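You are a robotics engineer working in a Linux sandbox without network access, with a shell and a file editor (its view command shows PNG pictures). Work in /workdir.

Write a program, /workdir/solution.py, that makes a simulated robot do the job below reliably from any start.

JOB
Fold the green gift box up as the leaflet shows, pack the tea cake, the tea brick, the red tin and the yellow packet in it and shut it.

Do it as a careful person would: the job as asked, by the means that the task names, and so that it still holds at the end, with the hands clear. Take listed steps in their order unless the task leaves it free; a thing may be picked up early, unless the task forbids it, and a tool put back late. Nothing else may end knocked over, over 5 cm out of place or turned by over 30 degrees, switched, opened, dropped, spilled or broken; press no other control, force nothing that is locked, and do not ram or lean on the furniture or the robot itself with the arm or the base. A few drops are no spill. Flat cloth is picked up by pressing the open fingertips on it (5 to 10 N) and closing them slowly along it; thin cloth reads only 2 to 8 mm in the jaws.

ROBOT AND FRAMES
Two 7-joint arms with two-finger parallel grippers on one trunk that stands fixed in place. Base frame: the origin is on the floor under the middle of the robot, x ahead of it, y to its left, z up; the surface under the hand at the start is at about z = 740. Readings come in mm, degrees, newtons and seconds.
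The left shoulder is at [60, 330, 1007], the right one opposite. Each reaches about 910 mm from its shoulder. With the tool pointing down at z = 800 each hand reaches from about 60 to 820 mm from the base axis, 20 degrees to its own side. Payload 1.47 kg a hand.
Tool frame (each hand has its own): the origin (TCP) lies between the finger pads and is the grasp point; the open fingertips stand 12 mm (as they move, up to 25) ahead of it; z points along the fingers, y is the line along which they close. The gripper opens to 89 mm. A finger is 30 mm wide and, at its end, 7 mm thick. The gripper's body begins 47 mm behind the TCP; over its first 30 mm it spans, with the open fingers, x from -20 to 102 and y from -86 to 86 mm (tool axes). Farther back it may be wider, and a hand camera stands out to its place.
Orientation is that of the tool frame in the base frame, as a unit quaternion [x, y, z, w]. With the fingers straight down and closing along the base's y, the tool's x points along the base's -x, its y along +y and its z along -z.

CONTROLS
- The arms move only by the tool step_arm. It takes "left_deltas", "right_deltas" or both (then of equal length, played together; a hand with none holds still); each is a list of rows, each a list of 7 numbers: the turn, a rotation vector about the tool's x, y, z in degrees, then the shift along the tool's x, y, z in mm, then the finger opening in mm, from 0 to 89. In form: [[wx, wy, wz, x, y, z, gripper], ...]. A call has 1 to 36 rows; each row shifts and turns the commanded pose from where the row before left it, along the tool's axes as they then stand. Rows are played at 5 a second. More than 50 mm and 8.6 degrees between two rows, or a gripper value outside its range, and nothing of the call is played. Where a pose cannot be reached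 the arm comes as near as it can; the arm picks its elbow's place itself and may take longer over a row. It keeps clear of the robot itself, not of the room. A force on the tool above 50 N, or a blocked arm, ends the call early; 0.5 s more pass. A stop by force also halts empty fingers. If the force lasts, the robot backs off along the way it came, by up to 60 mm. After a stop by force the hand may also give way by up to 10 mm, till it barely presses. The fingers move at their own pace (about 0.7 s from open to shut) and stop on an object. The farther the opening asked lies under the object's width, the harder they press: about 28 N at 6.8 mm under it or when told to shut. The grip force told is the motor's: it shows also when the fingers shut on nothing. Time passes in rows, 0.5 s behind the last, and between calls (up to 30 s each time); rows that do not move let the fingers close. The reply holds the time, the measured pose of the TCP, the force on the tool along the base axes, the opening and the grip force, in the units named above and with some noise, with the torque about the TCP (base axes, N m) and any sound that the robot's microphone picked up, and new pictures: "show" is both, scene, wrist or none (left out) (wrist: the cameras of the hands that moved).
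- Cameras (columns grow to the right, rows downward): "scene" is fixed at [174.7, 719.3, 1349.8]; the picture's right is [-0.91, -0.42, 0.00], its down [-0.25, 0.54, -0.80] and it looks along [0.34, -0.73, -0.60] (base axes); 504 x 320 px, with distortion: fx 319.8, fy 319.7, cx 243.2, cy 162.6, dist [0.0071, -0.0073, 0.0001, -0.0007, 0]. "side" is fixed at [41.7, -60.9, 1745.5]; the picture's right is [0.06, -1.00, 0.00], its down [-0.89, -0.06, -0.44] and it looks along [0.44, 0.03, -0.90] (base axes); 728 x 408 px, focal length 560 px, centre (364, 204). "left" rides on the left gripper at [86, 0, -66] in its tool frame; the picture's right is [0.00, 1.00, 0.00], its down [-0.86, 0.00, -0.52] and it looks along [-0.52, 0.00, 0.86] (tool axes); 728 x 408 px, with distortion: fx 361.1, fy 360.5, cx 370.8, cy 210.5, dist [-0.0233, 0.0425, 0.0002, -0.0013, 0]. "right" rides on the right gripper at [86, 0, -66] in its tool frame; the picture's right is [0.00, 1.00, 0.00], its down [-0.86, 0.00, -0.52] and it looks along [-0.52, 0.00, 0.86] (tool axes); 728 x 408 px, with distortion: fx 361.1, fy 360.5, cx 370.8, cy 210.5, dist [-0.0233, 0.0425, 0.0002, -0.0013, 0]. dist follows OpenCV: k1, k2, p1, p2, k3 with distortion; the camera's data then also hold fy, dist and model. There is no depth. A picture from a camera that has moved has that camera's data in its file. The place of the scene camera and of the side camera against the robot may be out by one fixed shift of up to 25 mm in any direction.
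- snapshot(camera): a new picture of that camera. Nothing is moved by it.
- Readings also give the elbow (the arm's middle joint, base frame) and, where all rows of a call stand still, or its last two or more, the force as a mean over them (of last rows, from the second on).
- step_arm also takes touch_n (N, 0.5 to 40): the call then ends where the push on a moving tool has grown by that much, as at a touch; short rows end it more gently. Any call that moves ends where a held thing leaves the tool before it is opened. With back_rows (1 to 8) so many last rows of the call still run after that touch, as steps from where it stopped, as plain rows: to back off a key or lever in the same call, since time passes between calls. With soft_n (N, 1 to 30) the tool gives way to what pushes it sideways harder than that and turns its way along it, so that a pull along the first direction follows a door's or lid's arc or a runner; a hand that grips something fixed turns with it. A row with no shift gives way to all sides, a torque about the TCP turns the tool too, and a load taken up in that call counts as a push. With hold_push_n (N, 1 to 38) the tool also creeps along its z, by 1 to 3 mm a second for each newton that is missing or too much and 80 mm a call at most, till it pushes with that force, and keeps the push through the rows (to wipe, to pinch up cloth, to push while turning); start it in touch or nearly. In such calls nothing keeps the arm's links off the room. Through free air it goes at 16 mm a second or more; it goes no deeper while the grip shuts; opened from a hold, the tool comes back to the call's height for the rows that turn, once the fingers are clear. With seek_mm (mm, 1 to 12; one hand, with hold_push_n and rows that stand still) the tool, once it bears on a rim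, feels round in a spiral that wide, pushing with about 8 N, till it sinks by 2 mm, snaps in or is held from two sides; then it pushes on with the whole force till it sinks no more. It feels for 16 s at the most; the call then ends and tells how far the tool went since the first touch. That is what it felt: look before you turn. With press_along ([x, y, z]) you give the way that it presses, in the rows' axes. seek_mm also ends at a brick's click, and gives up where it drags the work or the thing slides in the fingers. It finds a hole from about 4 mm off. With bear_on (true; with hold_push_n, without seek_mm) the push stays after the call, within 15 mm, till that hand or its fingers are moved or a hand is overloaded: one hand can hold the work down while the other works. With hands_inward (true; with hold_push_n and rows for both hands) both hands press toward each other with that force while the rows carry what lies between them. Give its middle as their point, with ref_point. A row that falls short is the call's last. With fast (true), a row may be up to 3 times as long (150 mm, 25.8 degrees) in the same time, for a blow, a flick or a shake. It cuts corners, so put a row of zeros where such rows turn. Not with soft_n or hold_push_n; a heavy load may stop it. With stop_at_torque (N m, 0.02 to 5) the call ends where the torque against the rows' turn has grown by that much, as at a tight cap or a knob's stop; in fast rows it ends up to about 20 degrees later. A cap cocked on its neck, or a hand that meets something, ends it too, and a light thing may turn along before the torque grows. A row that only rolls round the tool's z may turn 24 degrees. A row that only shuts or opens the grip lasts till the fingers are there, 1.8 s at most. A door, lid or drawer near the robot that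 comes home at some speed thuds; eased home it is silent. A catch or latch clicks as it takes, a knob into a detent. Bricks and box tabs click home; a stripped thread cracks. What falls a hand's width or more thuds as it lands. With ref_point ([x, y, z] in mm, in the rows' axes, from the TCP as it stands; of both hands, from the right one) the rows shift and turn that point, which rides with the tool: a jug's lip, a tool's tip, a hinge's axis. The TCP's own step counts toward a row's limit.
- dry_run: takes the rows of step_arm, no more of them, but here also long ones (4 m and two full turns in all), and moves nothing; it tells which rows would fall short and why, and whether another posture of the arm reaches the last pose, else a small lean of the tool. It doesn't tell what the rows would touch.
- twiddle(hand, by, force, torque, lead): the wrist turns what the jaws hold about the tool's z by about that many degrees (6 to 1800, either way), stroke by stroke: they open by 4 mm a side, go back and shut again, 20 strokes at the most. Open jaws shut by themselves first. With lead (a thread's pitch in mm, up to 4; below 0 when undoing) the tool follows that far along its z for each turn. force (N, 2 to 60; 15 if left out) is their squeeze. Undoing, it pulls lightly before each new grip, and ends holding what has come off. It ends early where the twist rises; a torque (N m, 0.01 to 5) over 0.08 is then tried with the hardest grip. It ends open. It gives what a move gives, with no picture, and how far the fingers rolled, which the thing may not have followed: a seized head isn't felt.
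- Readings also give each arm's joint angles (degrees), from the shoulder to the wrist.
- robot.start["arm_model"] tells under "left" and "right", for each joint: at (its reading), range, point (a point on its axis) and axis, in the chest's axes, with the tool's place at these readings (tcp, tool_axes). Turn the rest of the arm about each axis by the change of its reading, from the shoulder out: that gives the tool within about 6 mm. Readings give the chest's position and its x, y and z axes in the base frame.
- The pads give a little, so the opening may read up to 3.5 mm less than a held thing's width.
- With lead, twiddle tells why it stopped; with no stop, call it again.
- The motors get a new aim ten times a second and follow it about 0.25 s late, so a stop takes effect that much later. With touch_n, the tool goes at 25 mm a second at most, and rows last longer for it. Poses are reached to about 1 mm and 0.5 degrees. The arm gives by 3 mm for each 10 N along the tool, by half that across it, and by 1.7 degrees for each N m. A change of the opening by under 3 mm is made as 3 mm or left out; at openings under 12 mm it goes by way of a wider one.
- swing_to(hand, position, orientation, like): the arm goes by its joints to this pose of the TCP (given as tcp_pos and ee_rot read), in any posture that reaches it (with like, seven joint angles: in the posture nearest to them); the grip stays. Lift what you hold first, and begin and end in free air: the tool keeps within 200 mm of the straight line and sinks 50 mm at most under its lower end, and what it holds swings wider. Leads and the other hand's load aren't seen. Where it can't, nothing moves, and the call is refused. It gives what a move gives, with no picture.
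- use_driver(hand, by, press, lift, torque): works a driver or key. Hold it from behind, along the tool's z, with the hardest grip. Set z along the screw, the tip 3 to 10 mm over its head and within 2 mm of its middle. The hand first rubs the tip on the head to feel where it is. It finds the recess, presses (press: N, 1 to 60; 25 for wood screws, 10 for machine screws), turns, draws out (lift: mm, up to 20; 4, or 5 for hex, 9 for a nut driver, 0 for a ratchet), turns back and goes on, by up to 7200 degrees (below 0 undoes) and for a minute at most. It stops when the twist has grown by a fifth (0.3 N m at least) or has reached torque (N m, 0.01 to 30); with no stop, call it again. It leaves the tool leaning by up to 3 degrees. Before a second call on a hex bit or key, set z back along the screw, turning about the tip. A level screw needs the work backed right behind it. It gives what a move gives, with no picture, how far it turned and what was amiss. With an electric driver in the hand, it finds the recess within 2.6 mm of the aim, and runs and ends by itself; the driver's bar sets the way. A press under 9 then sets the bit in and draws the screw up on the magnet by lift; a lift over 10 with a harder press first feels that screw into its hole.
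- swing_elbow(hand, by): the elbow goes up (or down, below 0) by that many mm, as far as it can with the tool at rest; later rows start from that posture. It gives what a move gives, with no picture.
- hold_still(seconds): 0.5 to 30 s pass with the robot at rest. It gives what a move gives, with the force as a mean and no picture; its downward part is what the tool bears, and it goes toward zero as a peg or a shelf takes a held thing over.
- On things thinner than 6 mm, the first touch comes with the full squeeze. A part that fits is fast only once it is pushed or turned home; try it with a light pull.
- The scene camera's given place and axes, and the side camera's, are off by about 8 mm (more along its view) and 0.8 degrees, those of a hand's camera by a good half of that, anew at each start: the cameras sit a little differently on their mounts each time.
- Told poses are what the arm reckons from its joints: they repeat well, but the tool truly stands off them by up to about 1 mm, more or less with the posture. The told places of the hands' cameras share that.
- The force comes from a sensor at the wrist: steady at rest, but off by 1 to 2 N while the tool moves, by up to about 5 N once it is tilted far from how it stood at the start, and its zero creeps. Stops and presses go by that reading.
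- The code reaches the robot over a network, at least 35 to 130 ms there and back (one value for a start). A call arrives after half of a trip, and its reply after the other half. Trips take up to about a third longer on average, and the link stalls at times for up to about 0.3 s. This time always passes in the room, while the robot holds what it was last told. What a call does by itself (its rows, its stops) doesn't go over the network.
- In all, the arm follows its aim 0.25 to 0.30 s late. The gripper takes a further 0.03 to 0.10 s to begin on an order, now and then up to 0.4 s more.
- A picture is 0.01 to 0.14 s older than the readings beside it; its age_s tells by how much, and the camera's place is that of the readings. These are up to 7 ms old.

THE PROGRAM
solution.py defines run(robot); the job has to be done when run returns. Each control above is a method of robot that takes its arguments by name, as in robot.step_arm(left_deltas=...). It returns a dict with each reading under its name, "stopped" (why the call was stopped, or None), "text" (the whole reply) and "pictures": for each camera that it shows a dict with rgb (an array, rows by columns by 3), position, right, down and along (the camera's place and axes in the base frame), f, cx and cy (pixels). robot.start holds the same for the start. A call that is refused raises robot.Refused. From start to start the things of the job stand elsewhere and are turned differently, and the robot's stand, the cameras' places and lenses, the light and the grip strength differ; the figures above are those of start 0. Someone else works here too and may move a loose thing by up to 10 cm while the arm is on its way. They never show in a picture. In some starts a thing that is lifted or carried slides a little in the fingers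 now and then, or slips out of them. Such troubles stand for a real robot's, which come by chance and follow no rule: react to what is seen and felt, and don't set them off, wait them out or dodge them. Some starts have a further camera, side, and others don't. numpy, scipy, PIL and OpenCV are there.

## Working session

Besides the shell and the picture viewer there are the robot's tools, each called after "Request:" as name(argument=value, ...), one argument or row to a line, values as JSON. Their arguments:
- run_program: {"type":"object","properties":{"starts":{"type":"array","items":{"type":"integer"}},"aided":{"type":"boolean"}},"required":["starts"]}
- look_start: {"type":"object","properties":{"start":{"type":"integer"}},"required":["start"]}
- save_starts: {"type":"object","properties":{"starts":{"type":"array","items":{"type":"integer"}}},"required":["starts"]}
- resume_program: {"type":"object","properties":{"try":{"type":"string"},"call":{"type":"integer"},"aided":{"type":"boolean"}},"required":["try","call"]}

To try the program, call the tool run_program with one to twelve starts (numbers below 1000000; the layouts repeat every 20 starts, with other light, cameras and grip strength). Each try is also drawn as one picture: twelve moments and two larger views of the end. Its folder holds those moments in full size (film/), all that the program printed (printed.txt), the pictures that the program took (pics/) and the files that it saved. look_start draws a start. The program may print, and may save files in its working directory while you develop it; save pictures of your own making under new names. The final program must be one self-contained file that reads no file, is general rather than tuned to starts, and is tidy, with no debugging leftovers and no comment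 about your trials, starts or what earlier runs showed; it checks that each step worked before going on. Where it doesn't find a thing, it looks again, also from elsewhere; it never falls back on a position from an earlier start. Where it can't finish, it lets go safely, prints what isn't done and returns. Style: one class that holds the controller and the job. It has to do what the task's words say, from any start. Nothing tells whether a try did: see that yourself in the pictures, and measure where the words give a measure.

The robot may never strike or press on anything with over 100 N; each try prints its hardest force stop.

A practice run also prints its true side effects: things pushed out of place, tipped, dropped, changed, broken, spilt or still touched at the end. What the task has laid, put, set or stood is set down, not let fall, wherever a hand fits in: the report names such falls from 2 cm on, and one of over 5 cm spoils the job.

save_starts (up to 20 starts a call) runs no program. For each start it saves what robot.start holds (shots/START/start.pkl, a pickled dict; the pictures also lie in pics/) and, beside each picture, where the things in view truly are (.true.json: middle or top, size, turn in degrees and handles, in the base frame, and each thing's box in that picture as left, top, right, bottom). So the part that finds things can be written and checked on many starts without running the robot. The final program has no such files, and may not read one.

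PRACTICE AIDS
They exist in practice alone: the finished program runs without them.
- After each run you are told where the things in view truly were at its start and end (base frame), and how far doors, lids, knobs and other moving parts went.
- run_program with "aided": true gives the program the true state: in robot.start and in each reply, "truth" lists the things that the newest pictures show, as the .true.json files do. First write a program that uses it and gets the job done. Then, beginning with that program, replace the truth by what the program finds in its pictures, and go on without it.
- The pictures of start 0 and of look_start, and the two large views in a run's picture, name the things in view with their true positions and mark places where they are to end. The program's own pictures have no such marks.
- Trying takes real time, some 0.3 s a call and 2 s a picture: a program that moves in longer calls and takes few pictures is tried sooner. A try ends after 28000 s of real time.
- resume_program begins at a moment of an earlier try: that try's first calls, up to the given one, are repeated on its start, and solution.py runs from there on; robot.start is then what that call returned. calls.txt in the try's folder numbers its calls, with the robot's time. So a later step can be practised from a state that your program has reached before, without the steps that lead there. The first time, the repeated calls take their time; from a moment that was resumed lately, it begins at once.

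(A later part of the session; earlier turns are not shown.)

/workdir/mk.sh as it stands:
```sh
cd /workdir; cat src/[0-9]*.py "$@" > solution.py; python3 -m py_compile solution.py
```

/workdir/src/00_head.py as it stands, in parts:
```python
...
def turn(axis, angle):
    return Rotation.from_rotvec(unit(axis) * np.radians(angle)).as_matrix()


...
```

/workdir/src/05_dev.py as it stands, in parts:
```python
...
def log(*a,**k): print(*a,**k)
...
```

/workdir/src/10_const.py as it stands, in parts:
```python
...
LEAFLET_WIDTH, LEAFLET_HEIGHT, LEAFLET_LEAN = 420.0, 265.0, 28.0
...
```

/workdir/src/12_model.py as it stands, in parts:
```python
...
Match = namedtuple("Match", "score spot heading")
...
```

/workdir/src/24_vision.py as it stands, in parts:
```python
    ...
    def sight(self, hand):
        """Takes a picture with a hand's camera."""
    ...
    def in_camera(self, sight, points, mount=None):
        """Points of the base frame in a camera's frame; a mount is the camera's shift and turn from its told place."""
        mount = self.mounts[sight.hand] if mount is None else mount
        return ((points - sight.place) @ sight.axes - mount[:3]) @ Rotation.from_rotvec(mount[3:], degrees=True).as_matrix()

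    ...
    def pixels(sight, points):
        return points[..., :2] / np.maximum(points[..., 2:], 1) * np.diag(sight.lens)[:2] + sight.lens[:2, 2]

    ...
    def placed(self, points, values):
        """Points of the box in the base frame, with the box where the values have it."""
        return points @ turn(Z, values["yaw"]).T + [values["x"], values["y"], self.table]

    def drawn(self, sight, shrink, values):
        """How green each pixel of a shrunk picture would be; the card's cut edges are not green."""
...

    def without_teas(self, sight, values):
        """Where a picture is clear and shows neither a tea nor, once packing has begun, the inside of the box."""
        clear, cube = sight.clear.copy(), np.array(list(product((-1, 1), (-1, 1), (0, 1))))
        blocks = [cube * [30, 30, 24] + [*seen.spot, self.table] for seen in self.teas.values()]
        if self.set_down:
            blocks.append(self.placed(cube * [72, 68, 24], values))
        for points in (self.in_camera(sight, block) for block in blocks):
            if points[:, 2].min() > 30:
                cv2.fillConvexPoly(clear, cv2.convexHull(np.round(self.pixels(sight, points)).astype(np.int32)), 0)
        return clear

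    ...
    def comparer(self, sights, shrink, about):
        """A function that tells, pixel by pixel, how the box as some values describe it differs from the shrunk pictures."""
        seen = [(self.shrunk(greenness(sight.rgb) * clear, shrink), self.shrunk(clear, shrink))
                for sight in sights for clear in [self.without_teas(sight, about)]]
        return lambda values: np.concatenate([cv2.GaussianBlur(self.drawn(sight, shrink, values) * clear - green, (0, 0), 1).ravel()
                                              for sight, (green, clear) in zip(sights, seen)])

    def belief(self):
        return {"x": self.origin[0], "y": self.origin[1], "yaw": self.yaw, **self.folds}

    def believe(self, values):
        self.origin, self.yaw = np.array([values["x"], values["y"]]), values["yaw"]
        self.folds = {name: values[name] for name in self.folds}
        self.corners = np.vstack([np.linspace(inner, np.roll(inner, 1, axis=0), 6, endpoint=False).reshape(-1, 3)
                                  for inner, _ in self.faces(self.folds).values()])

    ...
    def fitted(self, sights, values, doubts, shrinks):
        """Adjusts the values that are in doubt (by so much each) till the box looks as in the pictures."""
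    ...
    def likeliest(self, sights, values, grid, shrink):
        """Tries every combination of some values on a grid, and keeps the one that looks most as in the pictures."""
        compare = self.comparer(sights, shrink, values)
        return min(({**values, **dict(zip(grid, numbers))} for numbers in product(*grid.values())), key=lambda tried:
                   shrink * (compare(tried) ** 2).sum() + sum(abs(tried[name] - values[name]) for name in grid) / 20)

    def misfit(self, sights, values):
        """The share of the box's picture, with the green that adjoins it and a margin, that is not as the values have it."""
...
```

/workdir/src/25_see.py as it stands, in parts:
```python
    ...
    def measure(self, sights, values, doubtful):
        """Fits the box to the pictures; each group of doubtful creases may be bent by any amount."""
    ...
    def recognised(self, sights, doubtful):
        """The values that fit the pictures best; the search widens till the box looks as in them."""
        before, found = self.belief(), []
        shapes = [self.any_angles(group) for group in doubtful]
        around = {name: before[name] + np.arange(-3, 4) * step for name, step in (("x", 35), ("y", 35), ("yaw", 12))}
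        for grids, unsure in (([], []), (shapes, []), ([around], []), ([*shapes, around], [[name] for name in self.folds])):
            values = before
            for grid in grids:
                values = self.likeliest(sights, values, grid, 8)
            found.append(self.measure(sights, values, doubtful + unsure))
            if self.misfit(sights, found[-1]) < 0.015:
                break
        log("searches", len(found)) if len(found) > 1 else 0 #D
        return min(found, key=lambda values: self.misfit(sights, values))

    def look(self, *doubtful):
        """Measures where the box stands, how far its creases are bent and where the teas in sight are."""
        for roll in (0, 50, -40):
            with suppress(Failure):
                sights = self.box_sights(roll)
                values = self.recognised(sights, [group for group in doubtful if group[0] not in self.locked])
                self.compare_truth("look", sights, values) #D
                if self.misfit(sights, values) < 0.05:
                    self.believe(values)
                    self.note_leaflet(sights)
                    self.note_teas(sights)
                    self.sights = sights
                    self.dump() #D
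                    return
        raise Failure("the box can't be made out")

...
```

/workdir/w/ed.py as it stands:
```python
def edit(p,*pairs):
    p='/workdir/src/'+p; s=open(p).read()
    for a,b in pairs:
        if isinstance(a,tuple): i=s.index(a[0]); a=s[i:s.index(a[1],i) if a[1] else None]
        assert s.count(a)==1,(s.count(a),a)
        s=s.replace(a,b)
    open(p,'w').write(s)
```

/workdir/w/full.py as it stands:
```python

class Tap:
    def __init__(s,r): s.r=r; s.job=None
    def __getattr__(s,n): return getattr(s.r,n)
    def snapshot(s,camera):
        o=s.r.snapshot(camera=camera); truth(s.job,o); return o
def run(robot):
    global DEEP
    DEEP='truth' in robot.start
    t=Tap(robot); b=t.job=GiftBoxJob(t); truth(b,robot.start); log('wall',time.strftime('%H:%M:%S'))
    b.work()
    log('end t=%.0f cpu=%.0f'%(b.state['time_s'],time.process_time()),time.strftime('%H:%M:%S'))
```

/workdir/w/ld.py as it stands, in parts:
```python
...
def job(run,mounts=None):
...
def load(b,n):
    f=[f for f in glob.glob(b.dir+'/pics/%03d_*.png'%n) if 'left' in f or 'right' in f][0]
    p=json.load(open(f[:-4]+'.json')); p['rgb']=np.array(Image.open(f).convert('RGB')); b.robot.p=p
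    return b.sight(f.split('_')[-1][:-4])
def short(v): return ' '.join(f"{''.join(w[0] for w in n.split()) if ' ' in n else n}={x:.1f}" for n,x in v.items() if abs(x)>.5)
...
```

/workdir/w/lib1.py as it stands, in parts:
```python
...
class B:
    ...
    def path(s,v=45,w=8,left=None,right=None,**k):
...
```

```bash
cd /workdir; cat src/00_head.py src/12_model.py
```

```text
"""Folds the green gift box, packs the four teas in it and shuts it.

Box frame: origin on the table under the middle of the box's floor, y toward the lid, z up.
Lengths are in mm, angles in degrees, forces in N.
"""
import re
from collections import namedtuple
from contextlib import suppress
from functools import partial
from itertools import product

import cv2
import numpy as np
from scipy.spatial.distance import cdist
from scipy.spatial.transform import Rotation

X, Y, Z = np.eye(3)
HANDS = ("left", "right")
OTHER = {"left": "right", "right": "left"}

# A way point: the place of the fingertips' middle, the tool's axes and the opening.
Pose = namedtuple("Pose", "tip axes gap")
# How an arm can work through way points: the first of them, their widest opening and the joint angles above and at them.
Plan = namedtuple("Plan", "merit hand flipped start gap trail")
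# A panel on a level crease: a point on the crease, the way it points while flat, its length and how far to bend it.
Flap = namedtuple("Flap", "name crease out length overfold")
# A step of the job: what to do, how to tell that it is done and the groups of creases that it may leave at any angle.
Step = namedtuple("Step", "goal action done doubtful")


class Failure(Exception):
    """A step that could not be done."""


def sind(angle):
    return np.sin(np.radians(angle))


def cosd(angle):
    return np.cos(np.radians(angle))


def unit(vector):
    return np.asarray(vector, float) / np.linalg.norm(vector)


def turn(axis, angle):
    return Rotation.from_rotvec(unit(axis) * np.radians(angle)).as_matrix()


def wrap(angle, period=360):
    return (angle + period / 2) % period - period / 2


def aim(along, camera_side):
    """Tool axes with the fingers along one direction and the camera toward another."""
    z = unit(along)
    x = unit(camera_side - z * (camera_side @ z))
    return np.column_stack([x, np.cross(z, x), z])


def tip_lead(gap):
    """How far the fingertips stand ahead of the TCP at an opening."""
    return float(np.interp(gap, [0, 15, 30, 50, 70, 89], [24.1, 24.8, 24.6, 22.6, 18.6, 12.2]))

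def mirrored(half):
    """The outline of a panel that is symmetric in x, from its right half."""
    return half + [(-x, y) for x, y in half[::-1]]


def both_sides(name, parent, outline):
    return {"right " + name: (parent.format("right"), outline),
            "left " + name: (parent.format("left"), [(-x, y) for x, y in outline[::-1]])}


# The flat blank: each panel's parent and outline. Its crease runs from the first corner to the last, the panel to the right.
PANELS = {"floor": (None, mirrored([(86.5, -81.6), (86.5, 81.6)])),
          "front": ("floor", mirrored([(-89, -81.6), (-89, -128.7)])),
          "top": ("front", mirrored([(-85, -128.7), (-84.5, -135.4)])),
          "inner": ("top", mirrored([(-84.5, -135.4), (-81.5, -181.5), (-66, -181.5), (-63, -184.5), (-33, -184.5), (-30, -181.5)])),
          "back": ("floor", mirrored([(87.3, 81.6), (87.3, 128.5)])),
          "lid": ("back", mirrored([(83, 128.5), (83, 281.5)])),
          "tuck": ("lid", mirrored([(78, 281.5), (66, 322)])),
          **both_sides("side", "floor", [(86.5, -78.2), (134.2, -78.2), (134.2, 78.2), (86.5, 78.2)]),
          **both_sides("front ear", "{} side", [(90.5, -78.2), (90.5, -138.8), (122.3, -138.8), (132.4, -119.5), (132.4, -78.2)]),
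          **both_sides("back ear", "{} side", [(132.4, 78.2), (132.4, 112.5), (122.5, 132.8), (90.5, 132.8), (90.5, 78.2)]),
          **both_sides("wing", "lid", [(82, 135.8), (91, 137.5), (105, 149.5), (113.5, 162), (121.5, 178.5), (121.5, 261.2), (82, 276.5)])}
WOOD = np.array([160, 115, 62])  # Pictures are balanced so that the table has this colour.

# A hand camera's picture, free of distortion: its colours, where they are not hidden, and the camera's lens, place and axes.
Sight = namedtuple("Sight", "hand rgb clear lens place axes")
# Where a pattern matches best (base frame), and how well on a scale up to 1.
Match = namedtuple("Match", "score spot heading")


def ramp(value, low, high):
    return np.clip((value - low) / (high - low), 0, 1)


def shares(rgb):
    return np.moveaxis(rgb / (rgb.sum(axis=-1, keepdims=True) + 10), -1, 0)


def greenness(rgb):
    red, green, _ = shares(rgb)
    return ramp(green - red, -0.095, 0.08)


def redness(rgb):
    red, green, blue = shares(rgb)
    return ramp(red - 2 * green + blue, 0, 0.08)


def yellowness(rgb):
    _, green, blue = shares(rgb)
    return ramp(green - blue, 0.18, 0.22) * (1 - greenness(rgb))


def whiteness(rgb):
    return ramp(shares(rgb)[2], 0.22, 0.25) * ramp(greenness(rgb), 0.9, 0.6) * (1 - redness(rgb)) * ramp(rgb[..., 1], 70, 100)


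def woodness(rgb):
    return ramp(np.abs(shares(rgb) - shares(WOOD)[:, None, None]).max(axis=0), 0.055, 0.035)


def plainness(rgb):
    """A brown ground, in light or in shade, without print on it."""
    red, green, blue = np.moveaxis(cv2.morphologyEx(rgb, cv2.MORPH_CLOSE, np.ones((13, 13))) + 1, -1, 0)
    brown = (np.abs(green / red - 0.66) < 0.16) & (np.abs(green / red - blue / green - 0.16) < 0.17) & (red > 45)
    return brown * np.maximum(ramp(rgb[..., 0] / red, 0.6, 0.94), rgb[..., 1] > 0.92 * rgb[..., 0])


def spans(x, y, length, width, grown=0.0):
    return (np.abs(x) < length / 2 + grown) & (np.abs(y) < width / 2 + grown)


# Patterns tell, at places in a thing's own frame, where a colour should be and where it should not, once or several times.

def blank_pattern(x, y):
    inside = spans(x, y + 3, 268, 272) | spans(x, y - 218, 242, 100) | spans(x, y - 50, 166, 466) | spans(x, y - 300, 144, 42)
    return inside, spans(x, y - 68, 268, 506, 25) & ~inside


def leaflet_pattern(x, y):
    """The white margin along the leaflet's foot; x points to its back."""
    inside = spans(x - 10, y, 20, LEAFLET_WIDTH)
    return inside, spans(x + 5, y, 50, LEAFLET_WIDTH + 120) & ~inside


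def edge_pattern(x, y):
    """The table's front edge."""
    return spans(x - 12, y, 24, 1000), spans(x + 12, y, 24, 1000)


def rim(beyond):
    return np.abs(beyond + 3.5) < 3.5, np.abs(beyond - 3.5) < 3.5


def round_rim(diameter):
    return lambda x, y: rim(np.hypot(x, y) - diameter / 2)


def square_rim(length, width):
    return lambda x, y: rim(np.maximum(np.abs(x) - length / 2, np.abs(y) - width / 2))


def brick_pattern(x, y):
    """The brick has the table's colour: what shows there are its emblem and the two words under it."""
    emblem = (np.hypot(x / 8.5, (y - 7.5) / 7.5) < 1) & (y < 7.5)
    words = [spans(x + at, y + 6.6, 17, 5.4) for at in (10, -10)]
    blank = ~spans(x, y - 5, 21, 13) & ~spans(x, y + 6.6, 40, 8)
    return blank & spans(x, y - 6, 36, 20), emblem, blank & spans(x + 14, y + 6.6, 22, 18), words[0], blank & spans(x - 14, y + 6.6, 22, 18), words[1]


# What shows of a thing: a pattern in a colour at some heights, the turn that leaves it the same, the least score to trust
# and whether it only shows against the green card.
Sign = namedtuple("Sign", "colour pattern heights period least on_card", defaults=[False])
# A tea: its width and length, the turn that leaves it the same (0: any), its place in the box and its signs.
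Tea = namedtuple("Tea", "name width length symmetry place signs")
TEAS = [Tea("tea cake", 56, 56, 0, (-36, -31), [Sign(whiteness, round_rim(56), [15], 1, 0.55)]),
        Tea("tea brick", 42, 58, 180, (38, -30), [Sign(woodness, square_rim(58, 42), [22], 180, 0.6, True),
                                                   Sign(plainness, brick_pattern, [19], 360, 0.22)]),
        Tea("red tin", 53, 53, 0, (-36, 37), [Sign(redness, round_rim(53), [CARD, 21], 1, 0.38)]),
        Tea("yellow packet", 50, 50, 90, (37, 38.5), [Sign(yellowness, square_rim(50, 50), [CARD, 21], 90, 0.38)])]

SPARE_GAP, SQUEEZE = 24, 5  # How much wider than a tea the fingers open, and how much narrower they aim to hold it.

OVERVIEWS = [(420, 270), (600, 380), (330, 440)]
PLACE_DOUBT = {"x": 100, "y": 100, "yaw": 20}
MOUNT_DOUBT = dict(enumerate([5, 5, 7, 0.5, 0.5, 0.5]))
```

```bash
cd /workdir; ls runs/074_start83/pics | grep png | tr '\n' ' '; grep -n snapshot runs/074_start83/calls.txt | tail -42 | cut -c1-60 | tr '\n' ';'; cat w/mont.py
```

```text
514_right.png 515_left.png 516_right.png 519_left.png 525_right.png 527_scene.png 537_left.png 538_right.png 541_left.png 547_right.png 551_scene.png 553_scene.png 562_left.png 563_right.png 566_left.png 572_right.png 576_scene.png 578_scene.png 588_left.png 589_right.png 592_left.png 597_right.png 602_scene.png 611_left.png 612_right.png 615_left.png 621_right.png 625_scene.png 627_scene.png 637_left.png 638_right.png 641_left.png 646_right.png 651_scene.png 660_left.png 661_right.png 664_left.png 670_right.png 674_scene.png 676_scene.png 685_left.png 686_right.png 464:464 1055.0 s snapshot;465:465 1055.1 s snapshot;466:466 1055.2 s snapshot;469:469 1062.9 s snapshot;475:475 1071.6 s snapshot;477:477 1078.1 s snapshot;487:487 1096.4 s snapshot;488:488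 1096.6 s snapshot;491:491 1109.5 s snapshot;497:497 1120.7 s snapshot;501:501 1131.4 s snapshot;503:503 1136.3 s snapshot;512:512 1156.7 s snapshot;513:513 1156.9 s snapshot;516:516 1194.3 s snapshot;521:521 1204.6 s snapshot;525:525 1213.4 s snapshot;527:527 1218.8 s snapshot;537:537 1240.8 s snapshot;538:538 1240.8 s snapshot;541:541 1269.5 s snapshot;546:546 1280.3 s snapshot;550:550 1288.6 s snapshot;559:559 1309.9 s snapshot;560:560 1310.0 s snapshot;563:563 1347.6 s snapshot;568:568 1358.4 s snapshot;572:572 1367.3 s snapshot;574:574 1372.1 s snapshot;584:584 1395.5 s snapshot;585:585 1395.6 s snapshot;588:588 1433.6 s snapshot;593:593 1444.3 s snapshot;597:597 1453.0 s snapshot;606:606 1474.3 s snapshot;607:607 1474.3 s snapshot;610:610 1501.7 s snapshot;616:616 1514.6 s snapshot;620:620 1523.4 s snapshot;622:622 1528.3 s snapshot;631:631 1549.6 s snapshot;632:632 1549.8 s snapshot;import sys
from PIL import Image, ImageDraw
# usage: mont.py out cols scale x0 y0 x1 y1 files...
out,cols,scale=sys.argv[1],int(sys.argv[2]),float(sys.argv[3]); box=tuple(map(int,sys.argv[4:8])); fs=sys.argv[8:]
ims=[]
for f in fs:
    im=Image.open(f).convert('RGB')
    if box[2]: im=im.crop(box)
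    im=im.resize((int(im.width*scale),int(im.height*scale)),Image.LANCZOS); ImageDraw.Draw(im).text((3,3),f.split('/')[-1],fill=(255,255,0)); ims.append(im)
w,h=max(i.width for i in ims),max(i.height for i in ims)
M=Image.new('RGB',(w*cols,h*((len(ims)+cols-1)//cols)))
for k,im in enumerate(ims): M.paste(im,(k%cols*w,k//cols*h))
M.save(out)
```

```bash
cd /workdir; P=runs/074_start83/pics; python3 w/mont.py w/a.png 2 1 0 0 0 0 $P/562_left.png $P/563_right.png $P/588_left.png $P/589_right.png
```

```text
(no output)
```

View /workdir/w/a.png

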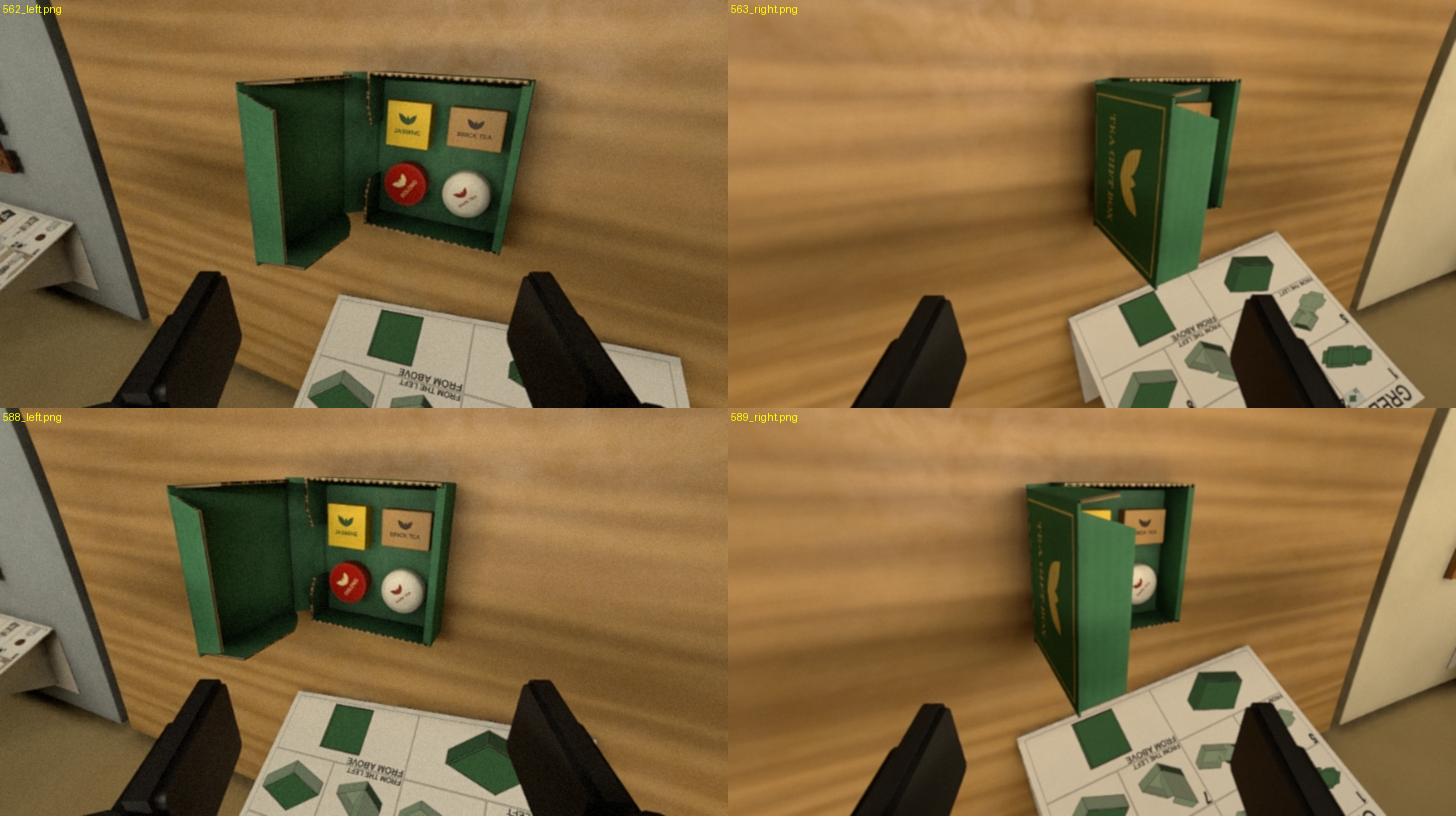

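```bash
cd /workdir; sh mk.sh w/full.py; cat > w/f1.py <<'E'
import os; os.environ['OMP_NUM_THREADS']='1'
from ld import *
import cv2
def setup(run,state,base):
    b=job(base); d=pickle.load(open(glob.glob(f'/workdir/runs/{run}*/state_{state}*.pkl')[0],'rb'))
    b.dir=glob.glob(f'/workdir/runs/{run}*')[0]
    for k in ('table','table_edge','mounts','tints','set_down','locked','turned'):
        if k in d: setattr(b,k,d[k])
    b.teas={k:S.Match(*v) for k,v in d['teas'].items()}; b.believe(d['belief']); return b
def overlay(b,ss,v):
    ims=[]
    for s in ss:
        dr=b.drawn(s,1,v); im=s.rgb.clip(0,255).astype('uint8')[...,::-1].copy()
        e=cv2.Canny((dr*255).astype('uint8'),50,100)>0; im[e]=(0,0,255); im[b.without_teas(s,v)<0.5]//=2; ims.append(im)
    return np.hstack(ims)
if __name__=='__main__':
    b=setup('074_start83','1096','073_start83')
    print(short(b.belief()))
    ims=[]
    for a,c in ((562,563),(588,589)):
        ss=[load(b,a),load(b,c)]
        v={**b.belief(),'back':47,'lid':39}
        print('start',b.misfit(ss,v))
        t=time.time(); v=b.fitted(ss,v,{**S.PLACE_DOUBT,'back':10,'lid':10},(4,2)); print(short(v),b.misfit(ss,v),time.time()-t)
        ims.append(overlay(b,ss,v))
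    cv2.imwrite('a.png',np.vstack(ims))
E
cd w; python3 f1.py
```

```text
x=461.3 y=24.5 yaw=178.6 front=90.0 top=87.0 inner=93.0 back=19.1 tuck=82.4 rs=90.0 ls=90.0 rfe=90.0 lfe=90.0 rbe=91.2 lbe=89.8 rw=85.2 lw=85.7
start 0.0143989185
x=462.7 y=23.4 yaw=178.2 front=90.0 top=87.0 inner=93.0 back=51.3 lid=34.0 tuck=82.4 rs=90.0 ls=90.0 rfe=90.0 lfe=90.0 rbe=91.2 lbe=89.8 rw=85.2 lw=85.7 0.03311777 0.32317328453063965
start 0.019065334
x=462.4 y=23.0 yaw=178.2 front=90.0 top=87.0 inner=93.0 back=51.0 lid=35.9 tuck=82.4 rs=90.0 ls=90.0 rfe=90.0 lfe=90.0 rbe=91.2 lbe=89.8 rw=85.2 lw=85.7 0.01656954 0.5019888877868652
```

View /workdir/w/a.png

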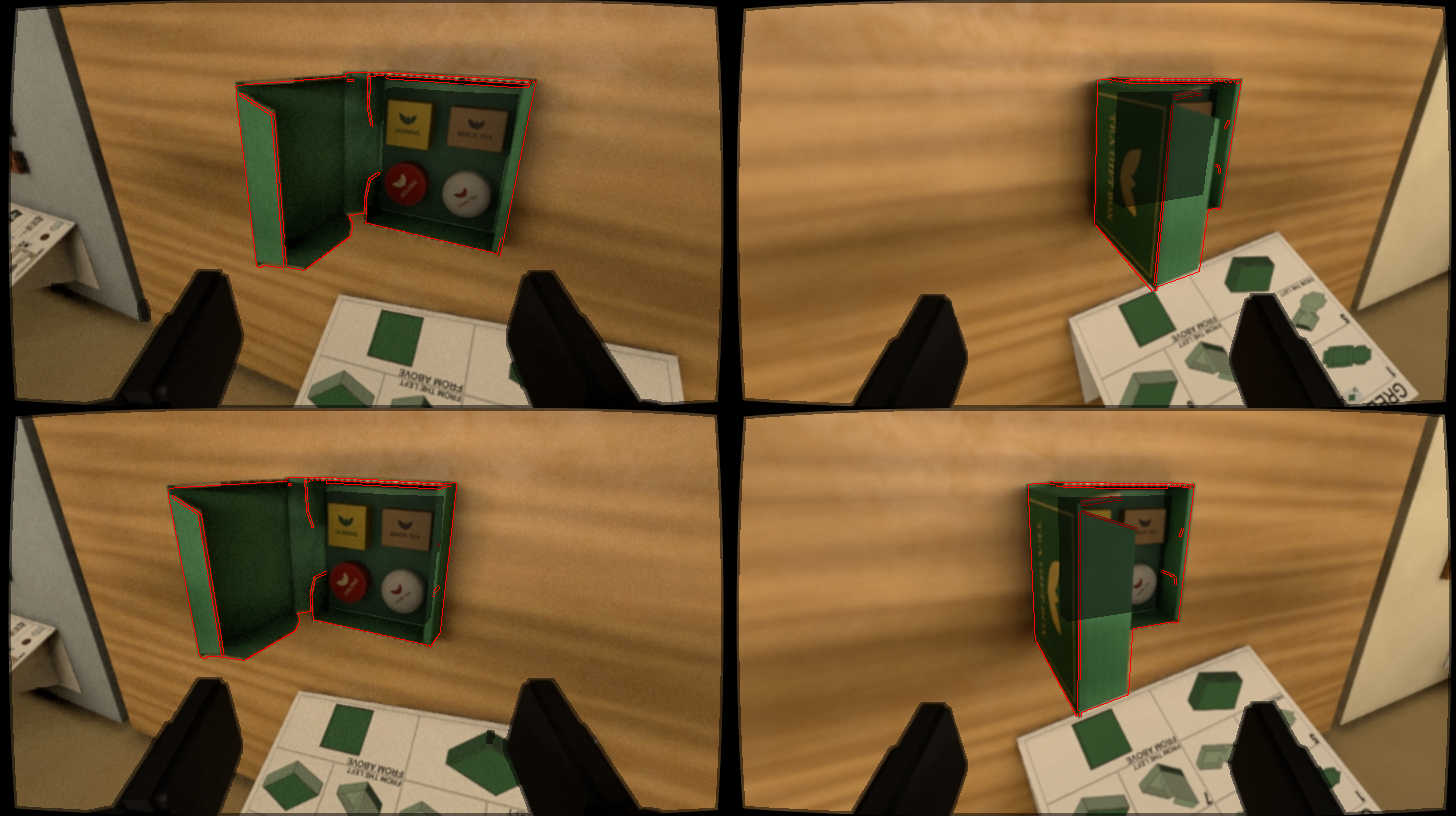

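```bash
cd /workdir; cat src/20_arm.py
```

```text
class GiftBoxJob:
    """The controller of both arms and the job."""

    def __init__(self, robot):
        self.robot = robot
        self.state = robot.start
        self.table = 740.0
        self.origin, self.yaw = np.zeros(2), 0.0
        self.folds = {name: 0.0 for name in PANELS if name != "floor"}
        self.locked, self.turned, self.clicks, self.alarms, self.slides = {}, set(), 0, 0, 0
        self.leaflet, self.table_edge = None, 0.0
        self.teas, self.set_down, self.sights = {}, {}, []
        self.tints, self.mounts = {}, {hand: np.zeros(6) for hand in HANDS}
        self.chain = {hand: self.read_chain(hand) for hand in HANDS}
        self.gap = {hand: float(np.clip(self.state[hand + "_gripper_width"], 0, 89)) for hand in HANDS}
        self.aimed = {hand: self.measured(hand) for hand in HANDS}
        self.flipped = {hand: False for hand in HANDS}
        self.zero = {hand: np.zeros(3) for hand in HANDS}
        self.corners = np.zeros((1, 3))
        self.followed, self.failed, self.barred, self.holder = [], [], [], None

    # ---- readings and frames

    def measured(self, hand):
        return (np.array(self.state[hand + "_tcp_pos"], float),
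                Rotation.from_quat(self.state[hand + "_ee_rot"]).as_matrix())

    def joints(self, hand):
        return np.array(self.state[hand + "_joint angles"], float)

    def width(self, hand):
        return self.state[hand + "_gripper_width"]

    def force(self, hand):
        """The force on the tool along the box's axes."""
        return turn(Z, -self.yaw) @ (np.array(self.state[hand + "_ft_force"]) - self.zero[hand])

    def to_base(self, points):
        return np.asarray(points, float) @ turn(Z, self.yaw).T + [*self.origin, self.table]

    def to_box(self, points):
        return (np.asarray(points, float) - [*self.origin, self.table]) @ turn(Z, self.yaw)

    def tcp_of(self, pose, flipped):
        axes = turn(Z, self.yaw) @ pose.axes * ([-1, -1, 1] if flipped else 1)
        return self.to_base(pose.tip) - axes[:, 2] * tip_lead(pose.gap), axes, pose.gap

    def pose(self, hand, aimed=True):
        """The commanded or the measured pose of a hand in the box frame."""
        tcp, axes = self.aimed[hand] if aimed else self.measured(hand)
        tip = self.to_box(tcp + axes[:, 2] * tip_lead(self.gap[hand]))
        return Pose(tip, turn(Z, -self.yaw) @ axes * ([-1, -1, 1] if self.flipped[hand] else 1), self.gap[hand])

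    # ---- arm model

    def read_chain(self, hand):
        model = self.state["arm_model"][hand] if "arm_model" in self.state else ARM[hand]
        chest, place = np.array(self.state["chest axes"]).T, np.array(self.state["chest position"])
        axes = np.array([unit(chest @ axis) for axis in model["axis"]])
        return {"at": np.array(model["at"]), "range": np.array(model["range"]), "axes": axes,
                "cross": np.array([np.cross(np.eye(3), axis) for axis in axes]),
                "points": np.array(model["point"]) @ chest.T + place,
                "tcp": chest @ model["tcp"] + place, "tool": chest @ np.array(model["tool_axes"]).T}

    def forward(self, hand, joints):
        """For rows of joint angles: the TCP, the tool's axes and each joint's point and axis."""
        chain, count = self.chain[hand], len(joints)
        turned, shift = np.tile(np.eye(3), (count, 1, 1)), np.zeros((count, 3))
        angles = np.radians(joints - chain["at"])[:, :, None, None]
        steps = np.eye(3) + np.sin(angles) * chain["cross"] + (1 - np.cos(angles)) * (chain["cross"] @ chain["cross"])
        points, axes = np.empty((count, 7, 3)), np.empty((count, 7, 3))
        for i in range(7):
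            points[:, i], axes[:, i] = turned @ chain["points"][i] + shift, turned @ chain["axes"][i]
            turned = turned @ steps[:, i]
            shift = points[:, i] - turned @ chain["points"][i]
        return turned @ chain["tcp"] + shift, turned @ chain["tool"], points, axes

    def solve(self, hand, joints, tcp, axes, rounds=3):
        """Moves rows of joint angles the shortest way to a pose, as the robot does; also gives what is left over."""
        for _ in range(rounds):
            at, tool, points, hinges = self.forward(hand, joints)
            error = np.hstack([(tcp - at) / 300, Rotation.from_matrix(axes @ tool.transpose(0, 2, 1)).as_rotvec()])
            jacobian = np.concatenate([np.cross(hinges, at[:, None] - points) / 300, hinges], axis=2)
            step = jacobian @ np.linalg.solve(jacobian.transpose(0, 2, 1) @ jacobian + 1e-4 * np.eye(6), error[..., None])
            step = np.degrees(step[..., 0])
            joints = joints + step / np.maximum(1, np.abs(step).max(axis=1, keepdims=True) / 20)
        return joints, 300 * np.abs(error).max(axis=1)

    def follow(self, hand, joints, track):
        """The joint angles along a track (steps, candidates, 7) and each candidate's room to its limits in degrees."""
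        trail, room = [joints], np.full(len(joints), 90.0)
        low, high = self.chain[hand]["range"].T
        for tcp, axes, _ in track:
            joints, miss = self.solve(hand, joints, tcp, axes)
            room = np.min([room, (joints - low).min(axis=1), (high - joints).min(axis=1), joints[:, 3] - 25,
                           45 - np.abs(joints - trail[-1]).max(axis=1), np.where(miss < 3, 90, -miss)], axis=0)
            trail.append(joints)
        return np.array(trail[1:]), room

    def give(self, hand, force, joints=None):
        """How far beyond a thing the hand has to aim to push it with this force (box frame)."""
        tcp, _, points, hinges = self.forward(hand, (self.joints(hand) if joints is None else joints)[None])
        levers = np.cross(hinges[0, :4], tcp[0] - points[0, :4]) @ turn(Z, self.yaw)
        return (0.21 * np.eye(3) + 1.08e-6 * levers.T @ levers) @ force

    def spheres(self, hand, joints, gap):
        """Balls that cover the hand and the arm, for rows of joint angles: their middles and radii."""
        tcp, tool, points, _ = self.forward(hand, joints)
        balls = np.array(HAND_BALLS + [ball for side in (-1, 1) for ball in (
            (0, side * (gap / 2 + 3), 5, 17), (0, side * (gap / 2 + 8), -22, 18), (0, side * (40 + gap / 3), -46 - gap / 5, 17))])
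        on_hand = tcp[:, None] + balls[:, :3] @ tool.transpose(0, 2, 1)
        share = np.linspace(0, 1, 7)[:, None]
        forearm = points[:, None, 5] + share * (points[:, None, 3] - points[:, None, 5])
        upper = points[:, None, 3] + share[1:6] * (points[:, None, 1] - points[:, None, 3])
        return np.concatenate([on_hand, forearm, upper], axis=1), np.r_[balls[:, 3], 56, 60, [66] * 10]

    def clearance(self, hand, joints, gap, working=None):
        """For rows of joint angles: the least distance to the leaflet and the trunk, and of the hand's body to the table, the box and the teas.

        From the row on at which the hand is working, panels that stand high don't count, for it moves them.
        """
        middles, radii = self.spheres(hand, joints, gap)
        body, bulk = middles[:, radii > 20], radii[radii > 20] - 10
        things = np.vstack([self.to_base(self.corners), *([*seen.spot, self.table + 28] for seen in self.teas.values())])
        from_things = np.linalg.norm(body[:, :8, None] - things, axis=3) - bulk[:8, None]
        from_things[working or len(joints):, :, things[:, 2] > self.table + WALL + 12] = np.inf
        return min((self.from_leaflet(middles) - radii).min(), (np.linalg.norm(middles[..., :2], axis=2) - radii).min() - TRUNK_RADIUS,
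                   (body[..., 2] - self.table - bulk).min(), from_things.min())

    def apart(self, hand, joints, gap, other_joints=None, other_gap=None):
        """The least distance between the arms over rows of joint angles; the other arm stays put if none are given."""
        other = OTHER[hand]
        if other_joints is None:
            other_joints, other_gap = self.joints(other)[None], self.gap[other]
        (ours, radii), (theirs, their_radii) = self.spheres(hand, joints, gap), self.spheres(other, other_joints, other_gap)
        return (np.linalg.norm(ours[:, :, None] - theirs[:, None], axis=3) - radii[:, None] - their_radii).min()

    def from_leaflet(self, points):
        """Distance of points (base frame) from the leaflet and its stand."""
        if self.leaflet is None:
            return np.full(points.shape[:-1], 1e3)
        local = (points - [*self.leaflet.spot, self.table]) @ turn(Z, self.leaflet.heading)
        outside = np.stack([local[..., 2] * sind(LEAFLET_LEAN) - local[..., 0] * cosd(LEAFLET_LEAN),
                            np.abs(local[..., 1]) - LEAFLET_WIDTH / 2, local[..., 2] - LEAFLET_HEIGHT], axis=-1)
        return np.linalg.norm(np.maximum(outside, 0), axis=-1) + np.minimum(outside.max(axis=-1), 0)

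    # ---- motion

    @staticmethod
    def row_count(start, goal, step, swing):
        angle = np.degrees(Rotation.from_matrix(start[1].T @ goal[1]).magnitude())
        return int(max(np.linalg.norm(goal[0] - start[0]) / step, angle / swing)) + 1

    @staticmethod
    def between(start, goal, count):
        spin = Rotation.from_matrix(start[1].T @ goal[1]).as_rotvec()
        return [(start[0] + share * (goal[0] - start[0]), start[1] @ Rotation.from_rotvec(share * spin).as_matrix(), goal[2])
                for share in np.arange(1, count + 1) / count]

    def track(self, start, goals, step=45.0, swing=8.0):
        """Cuts straight moves between TCP poses into rows of at most so many mm and degrees."""
        return [row for a, b in zip([start, *goals], goals) for row in self.between(a, b, self.row_count(a, b, step, swing))]

    def present(self, hand):
        return (*self.aimed[hand], self.gap[hand])

    def play(self, tracks, carrying=False, **options):
        """Plays equally long tracks of TCP poses for one hand or both; tells whether they ran to their end."""
        first, slips = 0, 0
        while first < max(map(len, tracks.values())):
            deltas = {}
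            for hand, track in tracks.items():
                rows = deltas[hand + "_deltas"] = []
                for goal in track[first:first + 36]:
                    last = self.aimed[hand]
                    spin = Rotation.from_matrix(last[1].T @ goal[1]).as_rotvec(degrees=True)
                    shift = last[1].T @ (goal[0] - last[0])
                    spin, shift = spin / max(1, np.linalg.norm(spin) / 8.5), shift / max(1, np.linalg.norm(shift) / 49)
                    self.aimed[hand] = last[0] + last[1] @ shift, last[1] @ Rotation.from_rotvec(spin, degrees=True).as_matrix()
                    self.gap[hand] = float(np.clip(goal[2], 0, 89))
                    rows.append([*map(float, spin), *map(float, shift), self.gap[hand]])
            self.state = self.robot.step_arm(**deltas, **options)
            self.clicks += sum(line.count("click") for line in self.state["text"].splitlines() if line.startswith("heard"))
            stop = self.state["stopped"] or ""
            if not stop and "out of reach" not in self.state["text"]:
                first += 36
                continue
            pushes = {hand: [self.present(hand)] * 2 for hand in HANDS
                      if hand not in tracks and np.linalg.norm(self.aimed[hand][0] - self.measured(hand)[0]) > 3}
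            self.aimed.update({hand: self.measured(hand) for hand in (HANDS if stop else tracks)})
            if "touch_n" not in options and "left the tool" not in stop: log("CUT", [l[-110:] for l in self.state["text"].split("\n") if "out of reach" in l], self.state["stopped"]) #D
            if ("limit" in stop or "blocked" in stop) and not carrying:
                raise Failure("a hand met too much resistance")
            # Card that a finger merely lets go of counts as a lost thing too, which is no reason to stop.
            row = re.search(r"row (\d+)", stop)
            if carrying or "left the tool" not in stop or slips > 5:
                return False
            # A stop ends the other hand's push, too.
            if pushes:
                self.play(pushes, carrying=True)
            first, slips = first + (max(int(row[1]) - 1, 0) if row else len(rows) - 1), slips + 1
        return True

    def move_both(self, ways, step=45.0, swing=8.0, **options):
        """Moves hands together through their way points in the box frame; tells whether they got to the last."""
        goals = {hand: [self.present(hand)] + [self.tcp_of(pose, self.flipped[hand]) for pose in way] for hand, way in ways.items()}
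        counts = np.max([[self.row_count(a, b, step, swing) for a, b in zip(poses, poses[1:])] for poses in goals.values()], axis=0)
        return self.play({hand: [row for a, b, count in zip(poses, poses[1:], counts) for row in self.between(a, b, count)]
                          for hand, poses in goals.items()}, **options)

    def move(self, hand, way, **options):
        return self.move_both({hand: way}, **options)

    def shift(self, hand, by, gap=None, **options):
        now = self.pose(hand)
        return self.move(hand, [Pose(now.tip + by, now.axes, now.gap if gap is None else gap)], **options)

    def rest(self, hand, rows=2):
        self.move(hand, [self.pose(hand)] * rows)

    # ---- getting from place to place

    def headroom(self):
        """The height at which the TCP passes over everything but the leaflet."""
        return self.table + max(150, self.corners[:, 2].max() + 60)

    def raised(self, pose):
        return (np.array([*pose[0][:2], max(pose[0][2], self.headroom())]), *pose[1:])

    def postures(self, hand, tcp, axes):
        """Joint angles that reach a pose, with the elbow from upright to well out."""
        reach = tcp - self.chain[hand]["points"][0]
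        bearing = np.degrees(np.arctan2(reach[1], reach[0])) * (1 if hand == "right" else -1)
        seeds = np.array([[bearing + out, lift, -out, 120, wrist, 60, 0]
                          for out, lift, wrist in ((0, 5, 0), (65, -20, -20), (75, -50, -50))], float)
        _, tool, _, hinges = self.forward(hand, seeds)
        seeds[:, 6] = np.degrees(np.arctan2((np.cross(tool[:, :, 0], axes[:, 0]) * hinges[:, 6]).sum(axis=1), tool[:, :, 0] @ axes[:, 0]))
        joints, miss = self.solve(hand, seeds, tcp, axes, 20)
        joints[:, 6] = wrap(joints[:, 6])
        return joints[miss < 3]

    def plans(self, hand, way, flips=(False, True)):
        """The postures in which an arm can work through way points, best first; those that just failed count less."""
        found, gap = [], max(pose.gap for pose in way)
        for flipped in flips:
            goals = [self.tcp_of(pose, flipped) for pose in way]
            goals.insert(0, self.raised(goals[0]))
            seeds = self.postures(hand, *goals[0][:2])
            if len(seeds):
                trails, room = self.follow(hand, seeds, self.track(goals[0], goals))
                marks = np.cumsum([self.row_count(a, b, 45, 8) for a, b in zip([goals[0], *goals], goals)]) - 1
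                for i, joints in enumerate(seeds):
                    merit = min(room[i], self.clearance(hand, trails[:, i], gap, marks[:3][-1] + 1), 25) - np.abs(joints - self.joints(hand)).max() / 80
                    failures, bars = (sum(plan.hand == hand and np.abs(plan.trail[1, :6] - trails[marks[1], i, :6]).max() < 6 for plan in plans)
                                      for plans in (self.failed, self.barred))
                    merit = max(merit - 4 * min(failures, 2) - 25 * bars, min(merit, 0))
                    found.append(Plan(merit, hand, flipped, way[0], gap, trails[marks, i]))
        return sorted(found, key=lambda plan: -plan.merit)

    def best_plan(self, ways, hands=HANDS, flips=(False, True)):
        """The best plan for any of these hands and ways, and its way; each way comes with a handicap, the least first."""
        found = []
        for handicap, way in ways:
            if any(entry[0] > 24 - handicap for entry in found):
                break
            found += [(plan.merit - handicap, plan, way) for hand in hands for plan in self.plans(hand, way, flips)[:1]]
        merit, plan, way = max(found, key=lambda entry: entry[0], default=(0, None, None))
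        if plan is None or plan.merit < -6:
            raise Failure("no arm reaches the place for the next step")
        log("plan", plan.hand, "%.0f" % plan.merit, plan.flipped, round(plan.merit - merit)) if merit < 18 else 0 #D
        return plan, way

    def best_pair(self, choices, push=0 * Z):
        """The best plans for both hands to work together, and their ways.

        A choice holds ways for one hand, which then has to push so, and ways for the other, each under a label.
        Earlier ones are preferred.
        """
        found = []
        for (rank, (first_ways, second_ways)), hand in product(enumerate(choices), HANDS):
            if any(entry[0] > 22 - 3 * rank for entry in found):
                break
            firsts, seconds = ([(plan, index, label) for index, (label, way) in enumerate(ways) for plan in self.plans(arm, way)[:4]
                                if plan.merit > -10] for arm, ways in ((hand, first_ways), (OTHER[hand], second_ways)))
            for (first, i, first_label), (second, j, second_label) in product(firsts, seconds):
                trail = first.trail if len(first.trail) == len(second.trail) else first.trail[-1:]
                apart = self.apart(hand, trail, first.gap, second.trail, second.gap)
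                merit = min(first.merit, second.merit, apart - 5) + (first.merit + second.merit + min(apart, 80)) / 20
                strain = max(np.linalg.norm(self.give(hand, push, first.trail[-1])) - MOST_GIVE + 3, 0)
                found.append((merit - i - j - 3 * rank - strain, (first, second), (first_label, second_label), (round(apart), rank, i, j)))
        merit, plans, labels, info = max(found, key=lambda entry: entry[0], default=(-99, None, None, 0))
        log("pair %.0f" % merit, plans and (plans[0].hand, round(plans[0].merit), round(plans[1].merit), *info)) #D
        if merit < -12:
            raise Failure("the arms don't reach the places for the next step together")
        return plans, labels

    @staticmethod
    def resting(roll, outward=0):
        """Joint angles that hold a hand high up at its own side."""
        return np.array([-10 - outward, -20, 0, 130, 0, 70, roll], float)

    def room_along(self, hand, stops, gap):
        """The least distance to anything while an arm swings through these postures."""
        trail = np.vstack([np.linspace(a, b, 14) for a, b in zip([self.joints(hand), *stops], stops)])[2:-1]
        middles, radii = self.spheres(hand, trail, gap)
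        above = (middles[:, :, 2] - radii).min() - (self.headroom() - 85)
        return min(self.clearance(hand, trail, gap), self.apart(hand, trail, gap) - 10, above)

    def rise(self, hand):
        if self.aimed[hand][0][2] < self.headroom() - 5:
            self.play({hand: self.track(self.present(hand), [self.raised(self.present(hand))])})

    def routes(self, hand, goal):
        """Postures to swing through on the way to one, the route with most room first."""
        before, after = self.resting(self.joints(hand)[6]), self.resting(goal[6])
        higher = [self.solve(hand, joints[None], at[0] + 110 * Z, axes[0], 8)[0][0] for joints in (self.joints(hand), goal)
                  for at, axes, _, _ in [self.forward(hand, joints[None])]]
        routes = [[], higher[1:], higher, [before], [after], [before, after], [after, higher[1]], [higher[0], before, after, higher[1]]]
        return sorted(routes, key=lambda stops: 2 * len(stops) - min(self.room_along(hand, stops + [goal], self.gap[hand]), 25))

    def travel(self, plan, alone=True):
        """Goes over the top to where a plan begins; a hand that works alone sends the other out of its way."""
        hand, goal = plan.hand, plan.trail[0]
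        self.followed.append(plan)
        self.rise(hand)
        direct = np.vstack([np.linspace(self.joints(hand), goal, 10)[3:], plan.trail])
        if alone and self.apart(hand, direct, max(plan.gap, self.gap[hand])) < 30:
            self.park(OTHER[hand], plan)
        above = self.raised(self.tcp_of(plan.start, plan.flipped))
        for attempt in range(4):
            if all(self.swing(hand, stop) for stop in self.routes(hand, goal)[attempt]) and self.swing(hand, goal, above):
                break
        else:
            self.barred.append(plan)
            raise Failure(f"the {hand} arm finds no way to its place")
        self.flipped[hand] = plan.flipped
        if not self.move(hand, [plan.start] * 4):
            raise Failure(f"the {hand} hand was stopped on its way")
        log("arrived", hand, self.measured(hand)[0] - self.aimed[hand][0]) if np.linalg.norm(self.measured(hand)[0] - self.aimed[hand][0]) > 2.5 else 0 #D
        log("posture", hand, self.joints(hand) - plan.trail[1]) if np.abs(self.joints(hand) - plan.trail[1]).max() > 15 else 0 #D
        self.zero[hand], self.aimed[hand] = np.array(self.state[hand + "_ft_force"]), self.measured(hand)
        return hand

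    def swing(self, hand, joints, target=None):
        """Takes an arm by its joints to a posture, or to the nearest one with the TCP at a target; tells whether it got there."""
        tcp, axes = target[:2] if target else (part[0] for part in self.forward(hand, joints[None])[:2])
        if np.abs(joints - self.joints(hand)).max() < 3:
            return True
        try:
            self.state = self.robot.swing_to(hand=hand, position=tcp.tolist(), like=joints.tolist(),
                                             orientation=Rotation.from_matrix(axes).as_quat().tolist())
        except self.robot.Refused as refusal:
            log("swing refused", hand, str(refusal)[:150], self.joints(hand), joints) #D
            return False
        self.aimed[hand] = self.measured(hand)
        if self.state["stopped"] or np.linalg.norm(self.aimed[hand][0] - tcp) > 15: log("swing stopped", hand, self.state["stopped"], self.joints(hand), joints) #D
        if self.state["stopped"]:
            self.aimed[OTHER[hand]] = self.measured(OTHER[hand])
            raise Failure(f"the {hand} arm was stopped on its way")
        return np.linalg.norm(self.aimed[hand][0] - tcp) < 15

    def park(self, hand, plan=None):
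        """Takes a hand out of the way to its own side, farther out if the other hand's plan needs it."""
        self.rise(hand)
        for outward in (0, 20, 40):
            joints = self.resting(self.joints(hand)[6], outward)
            if plan is None or self.apart(hand, joints[None], self.gap[hand], plan.trail, plan.gap) > 40:
                break
        self.swing(hand, joints)
```

```bash
cd /workdir; python3 - <<'E'
import sys; sys.path.insert(0,'/workdir/w'); from ed import edit
edit('24_vision.py',(('    def without_teas(self','    @staticmethod\n    def shrunk'),'''    def telling(self, sight, values):
        """Where a picture is clear and shows no tea, not the leaflet's green prints nor, once packing has begun, the inside of the box."""
        clear, cube = sight.clear.copy(), np.array(list(product((-1, 1), (-1, 1), (0, 1))))
        blocks = [cube * [30, 30, 24] + [*seen.spot, self.table] for seen in self.teas.values()]
        if self.set_down:
            blocks.append(self.placed(cube * [72, 68, 24], values))
        if self.leaflet:
            face = [(z * np.tan(np.radians(LEAFLET_LEAN)), y * LEAFLET_WIDTH, z)
                    for y, z in product(np.linspace(-0.5, 0.5, 9), np.linspace(15, LEAFLET_HEIGHT, 6))]
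            blocks.append(face @ turn(Z, self.leaflet.heading).T + [*self.leaflet.spot, self.table])
        for points in (self.in_camera(sight, block) for block in blocks):
            ahead = points[points[:, 2] > 30]
            if len(ahead) > len(points) / 2:
                cv2.fillConvexPoly(clear, cv2.convexHull(np.round(self.pixels(sight, ahead)).astype(np.int32)), 0)
        return clear

'''),('self.without_teas(sight, about)','self.telling(sight, about)'))
edit('25_see.py',(('        for grids, unsure in (([], [])','    def look(self'),'''        loose = [[name] for name in self.folds if name not in self.locked]
        for stage, (grids, unsure) in enumerate((([], []), (shapes, []), ([around], []), ([*shapes, around], loose))):
            values = before
            for grid in grids:
                values = self.likeliest(sights, values, grid, 8)
            values = self.measure(sights, values, doubtful + unsure)
            found.append((self.misfit(sights, values) + 0.002 * stage, values))
            if min(misfit for misfit, _ in found) < 0.015:
                break
        log("searches", *["%.3f" % misfit for misfit, _ in found]) if len(found) > 1 else 0 #D
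        return min(found, key=lambda entry: entry[0])[1]

'''))
E
cat w/ed.py; grep -n "without_teas" src/*; sh mk.sh w/full.py; sed -i 's/without_teas/telling/' w/f1.py; cat >> w/f1.py <<'E'
    b.leaflet=S.Match(*pickle.load(open(glob.glob('/workdir/runs/074_start83/state_1096*')[0],'rb'))['leaflet']); ims=[]
    for a,c in ((562,563),(588,589),(611,612),(637,638),(660,661),(685,686)):
        ss=[load(b,a),load(b,c)]; t=time.time()
        v=b.recognised(ss,[['back','lid']]); print(short(v),b.misfit(ss,v),time.time()-t); ims.append(overlay(b,ss,v))
    cv2.imwrite('a.png',np.vstack(ims[:2]))
E
cd w; python3 f1.py | tail -14
```

```text
def edit(p,*pairs):
    p='/workdir/src/'+p; s=open(p).read()
    for a,b in pairs:
        if isinstance(a,tuple): i=s.index(a[0]); a=s[i:s.index(a[1],i) if a[1] else None]
        assert s.count(a)==1,(s.count(a),a)
        s=s.replace(a,b)
    open(p,'w').write(s)
x=461.3 y=24.5 yaw=178.6 front=90.0 top=87.0 inner=93.0 back=19.1 tuck=82.4 rs=90.0 ls=90.0 rfe=90.0 lfe=90.0 rbe=91.2 lbe=89.8 rw=85.2 lw=85.7
start 0.0143989185
x=462.7 y=23.4 yaw=178.2 front=90.0 top=87.0 inner=93.0 back=51.3 lid=34.0 tuck=82.4 rs=90.0 ls=90.0 rfe=90.0 lfe=90.0 rbe=91.2 lbe=89.8 rw=85.2 lw=85.7 0.03311777 0.5661218166351318
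start 0.019065334
x=462.4 y=23.0 yaw=178.2 front=90.0 top=87.0 inner=93.0 back=51.0 lid=35.9 tuck=82.4 rs=90.0 ls=90.0 rfe=90.0 lfe=90.0 rbe=91.2 lbe=89.8 rw=85.2 lw=85.7 0.01656954 0.6345162391662598
x=461.9 y=23.8 yaw=178.5 front=90.0 top=87.0 inner=93.0 back=50.5 lid=34.9 tuck=85.2 rs=90.0 ls=90.0 rfe=90.0 lfe=90.0 rbe=90.3 lbe=88.9 rw=81.8 lw=90.5 0.010925545 7.423696041107178
x=461.8 y=23.0 yaw=178.5 front=90.0 top=87.0 inner=93.0 back=50.9 lid=35.9 tuck=84.8 rs=90.0 ls=90.0 rfe=90.0 lfe=90.0 rbe=92.0 lbe=89.8 rw=82.7 lw=89.6 0.014442295 6.810775518417358
x=461.7 y=22.1 yaw=178.3 front=90.0 top=87.0 inner=93.0 back=52.3 lid=36.0 tuck=84.9 rs=90.0 ls=90.0 rfe=90.0 lfe=90.0 rbe=93.1 lbe=90.4 rw=82.8 lw=90.2 0.014785201 6.877448320388794
x=462.2 y=22.2 yaw=178.4 front=90.0 top=87.0 inner=93.0 back=51.4 lid=35.7 tuck=84.8 rs=90.0 ls=90.0 rfe=90.0 lfe=90.0 rbe=93.0 lbe=89.9 rw=82.7 lw=90.1 0.013785539 7.296257972717285
x=462.4 y=21.8 yaw=178.3 front=90.0 top=87.0 inner=93.0 back=51.7 lid=36.4 tuck=84.8 rs=90.0 ls=90.0 rfe=90.0 lfe=90.0 rbe=92.7 lbe=90.2 rw=82.7 lw=90.1 0.014316136 5.5445876121521
x=462.8 y=21.6 yaw=178.3 front=90.0 top=87.0 inner=93.0 back=51.1 lid=36.1 tuck=84.8 rs=90.0 ls=90.0 rfe=90.0 lfe=90.0 rbe=93.3 lbe=89.9 rw=82.7 lw=90.1 0.014419005 6.90531849861145
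```

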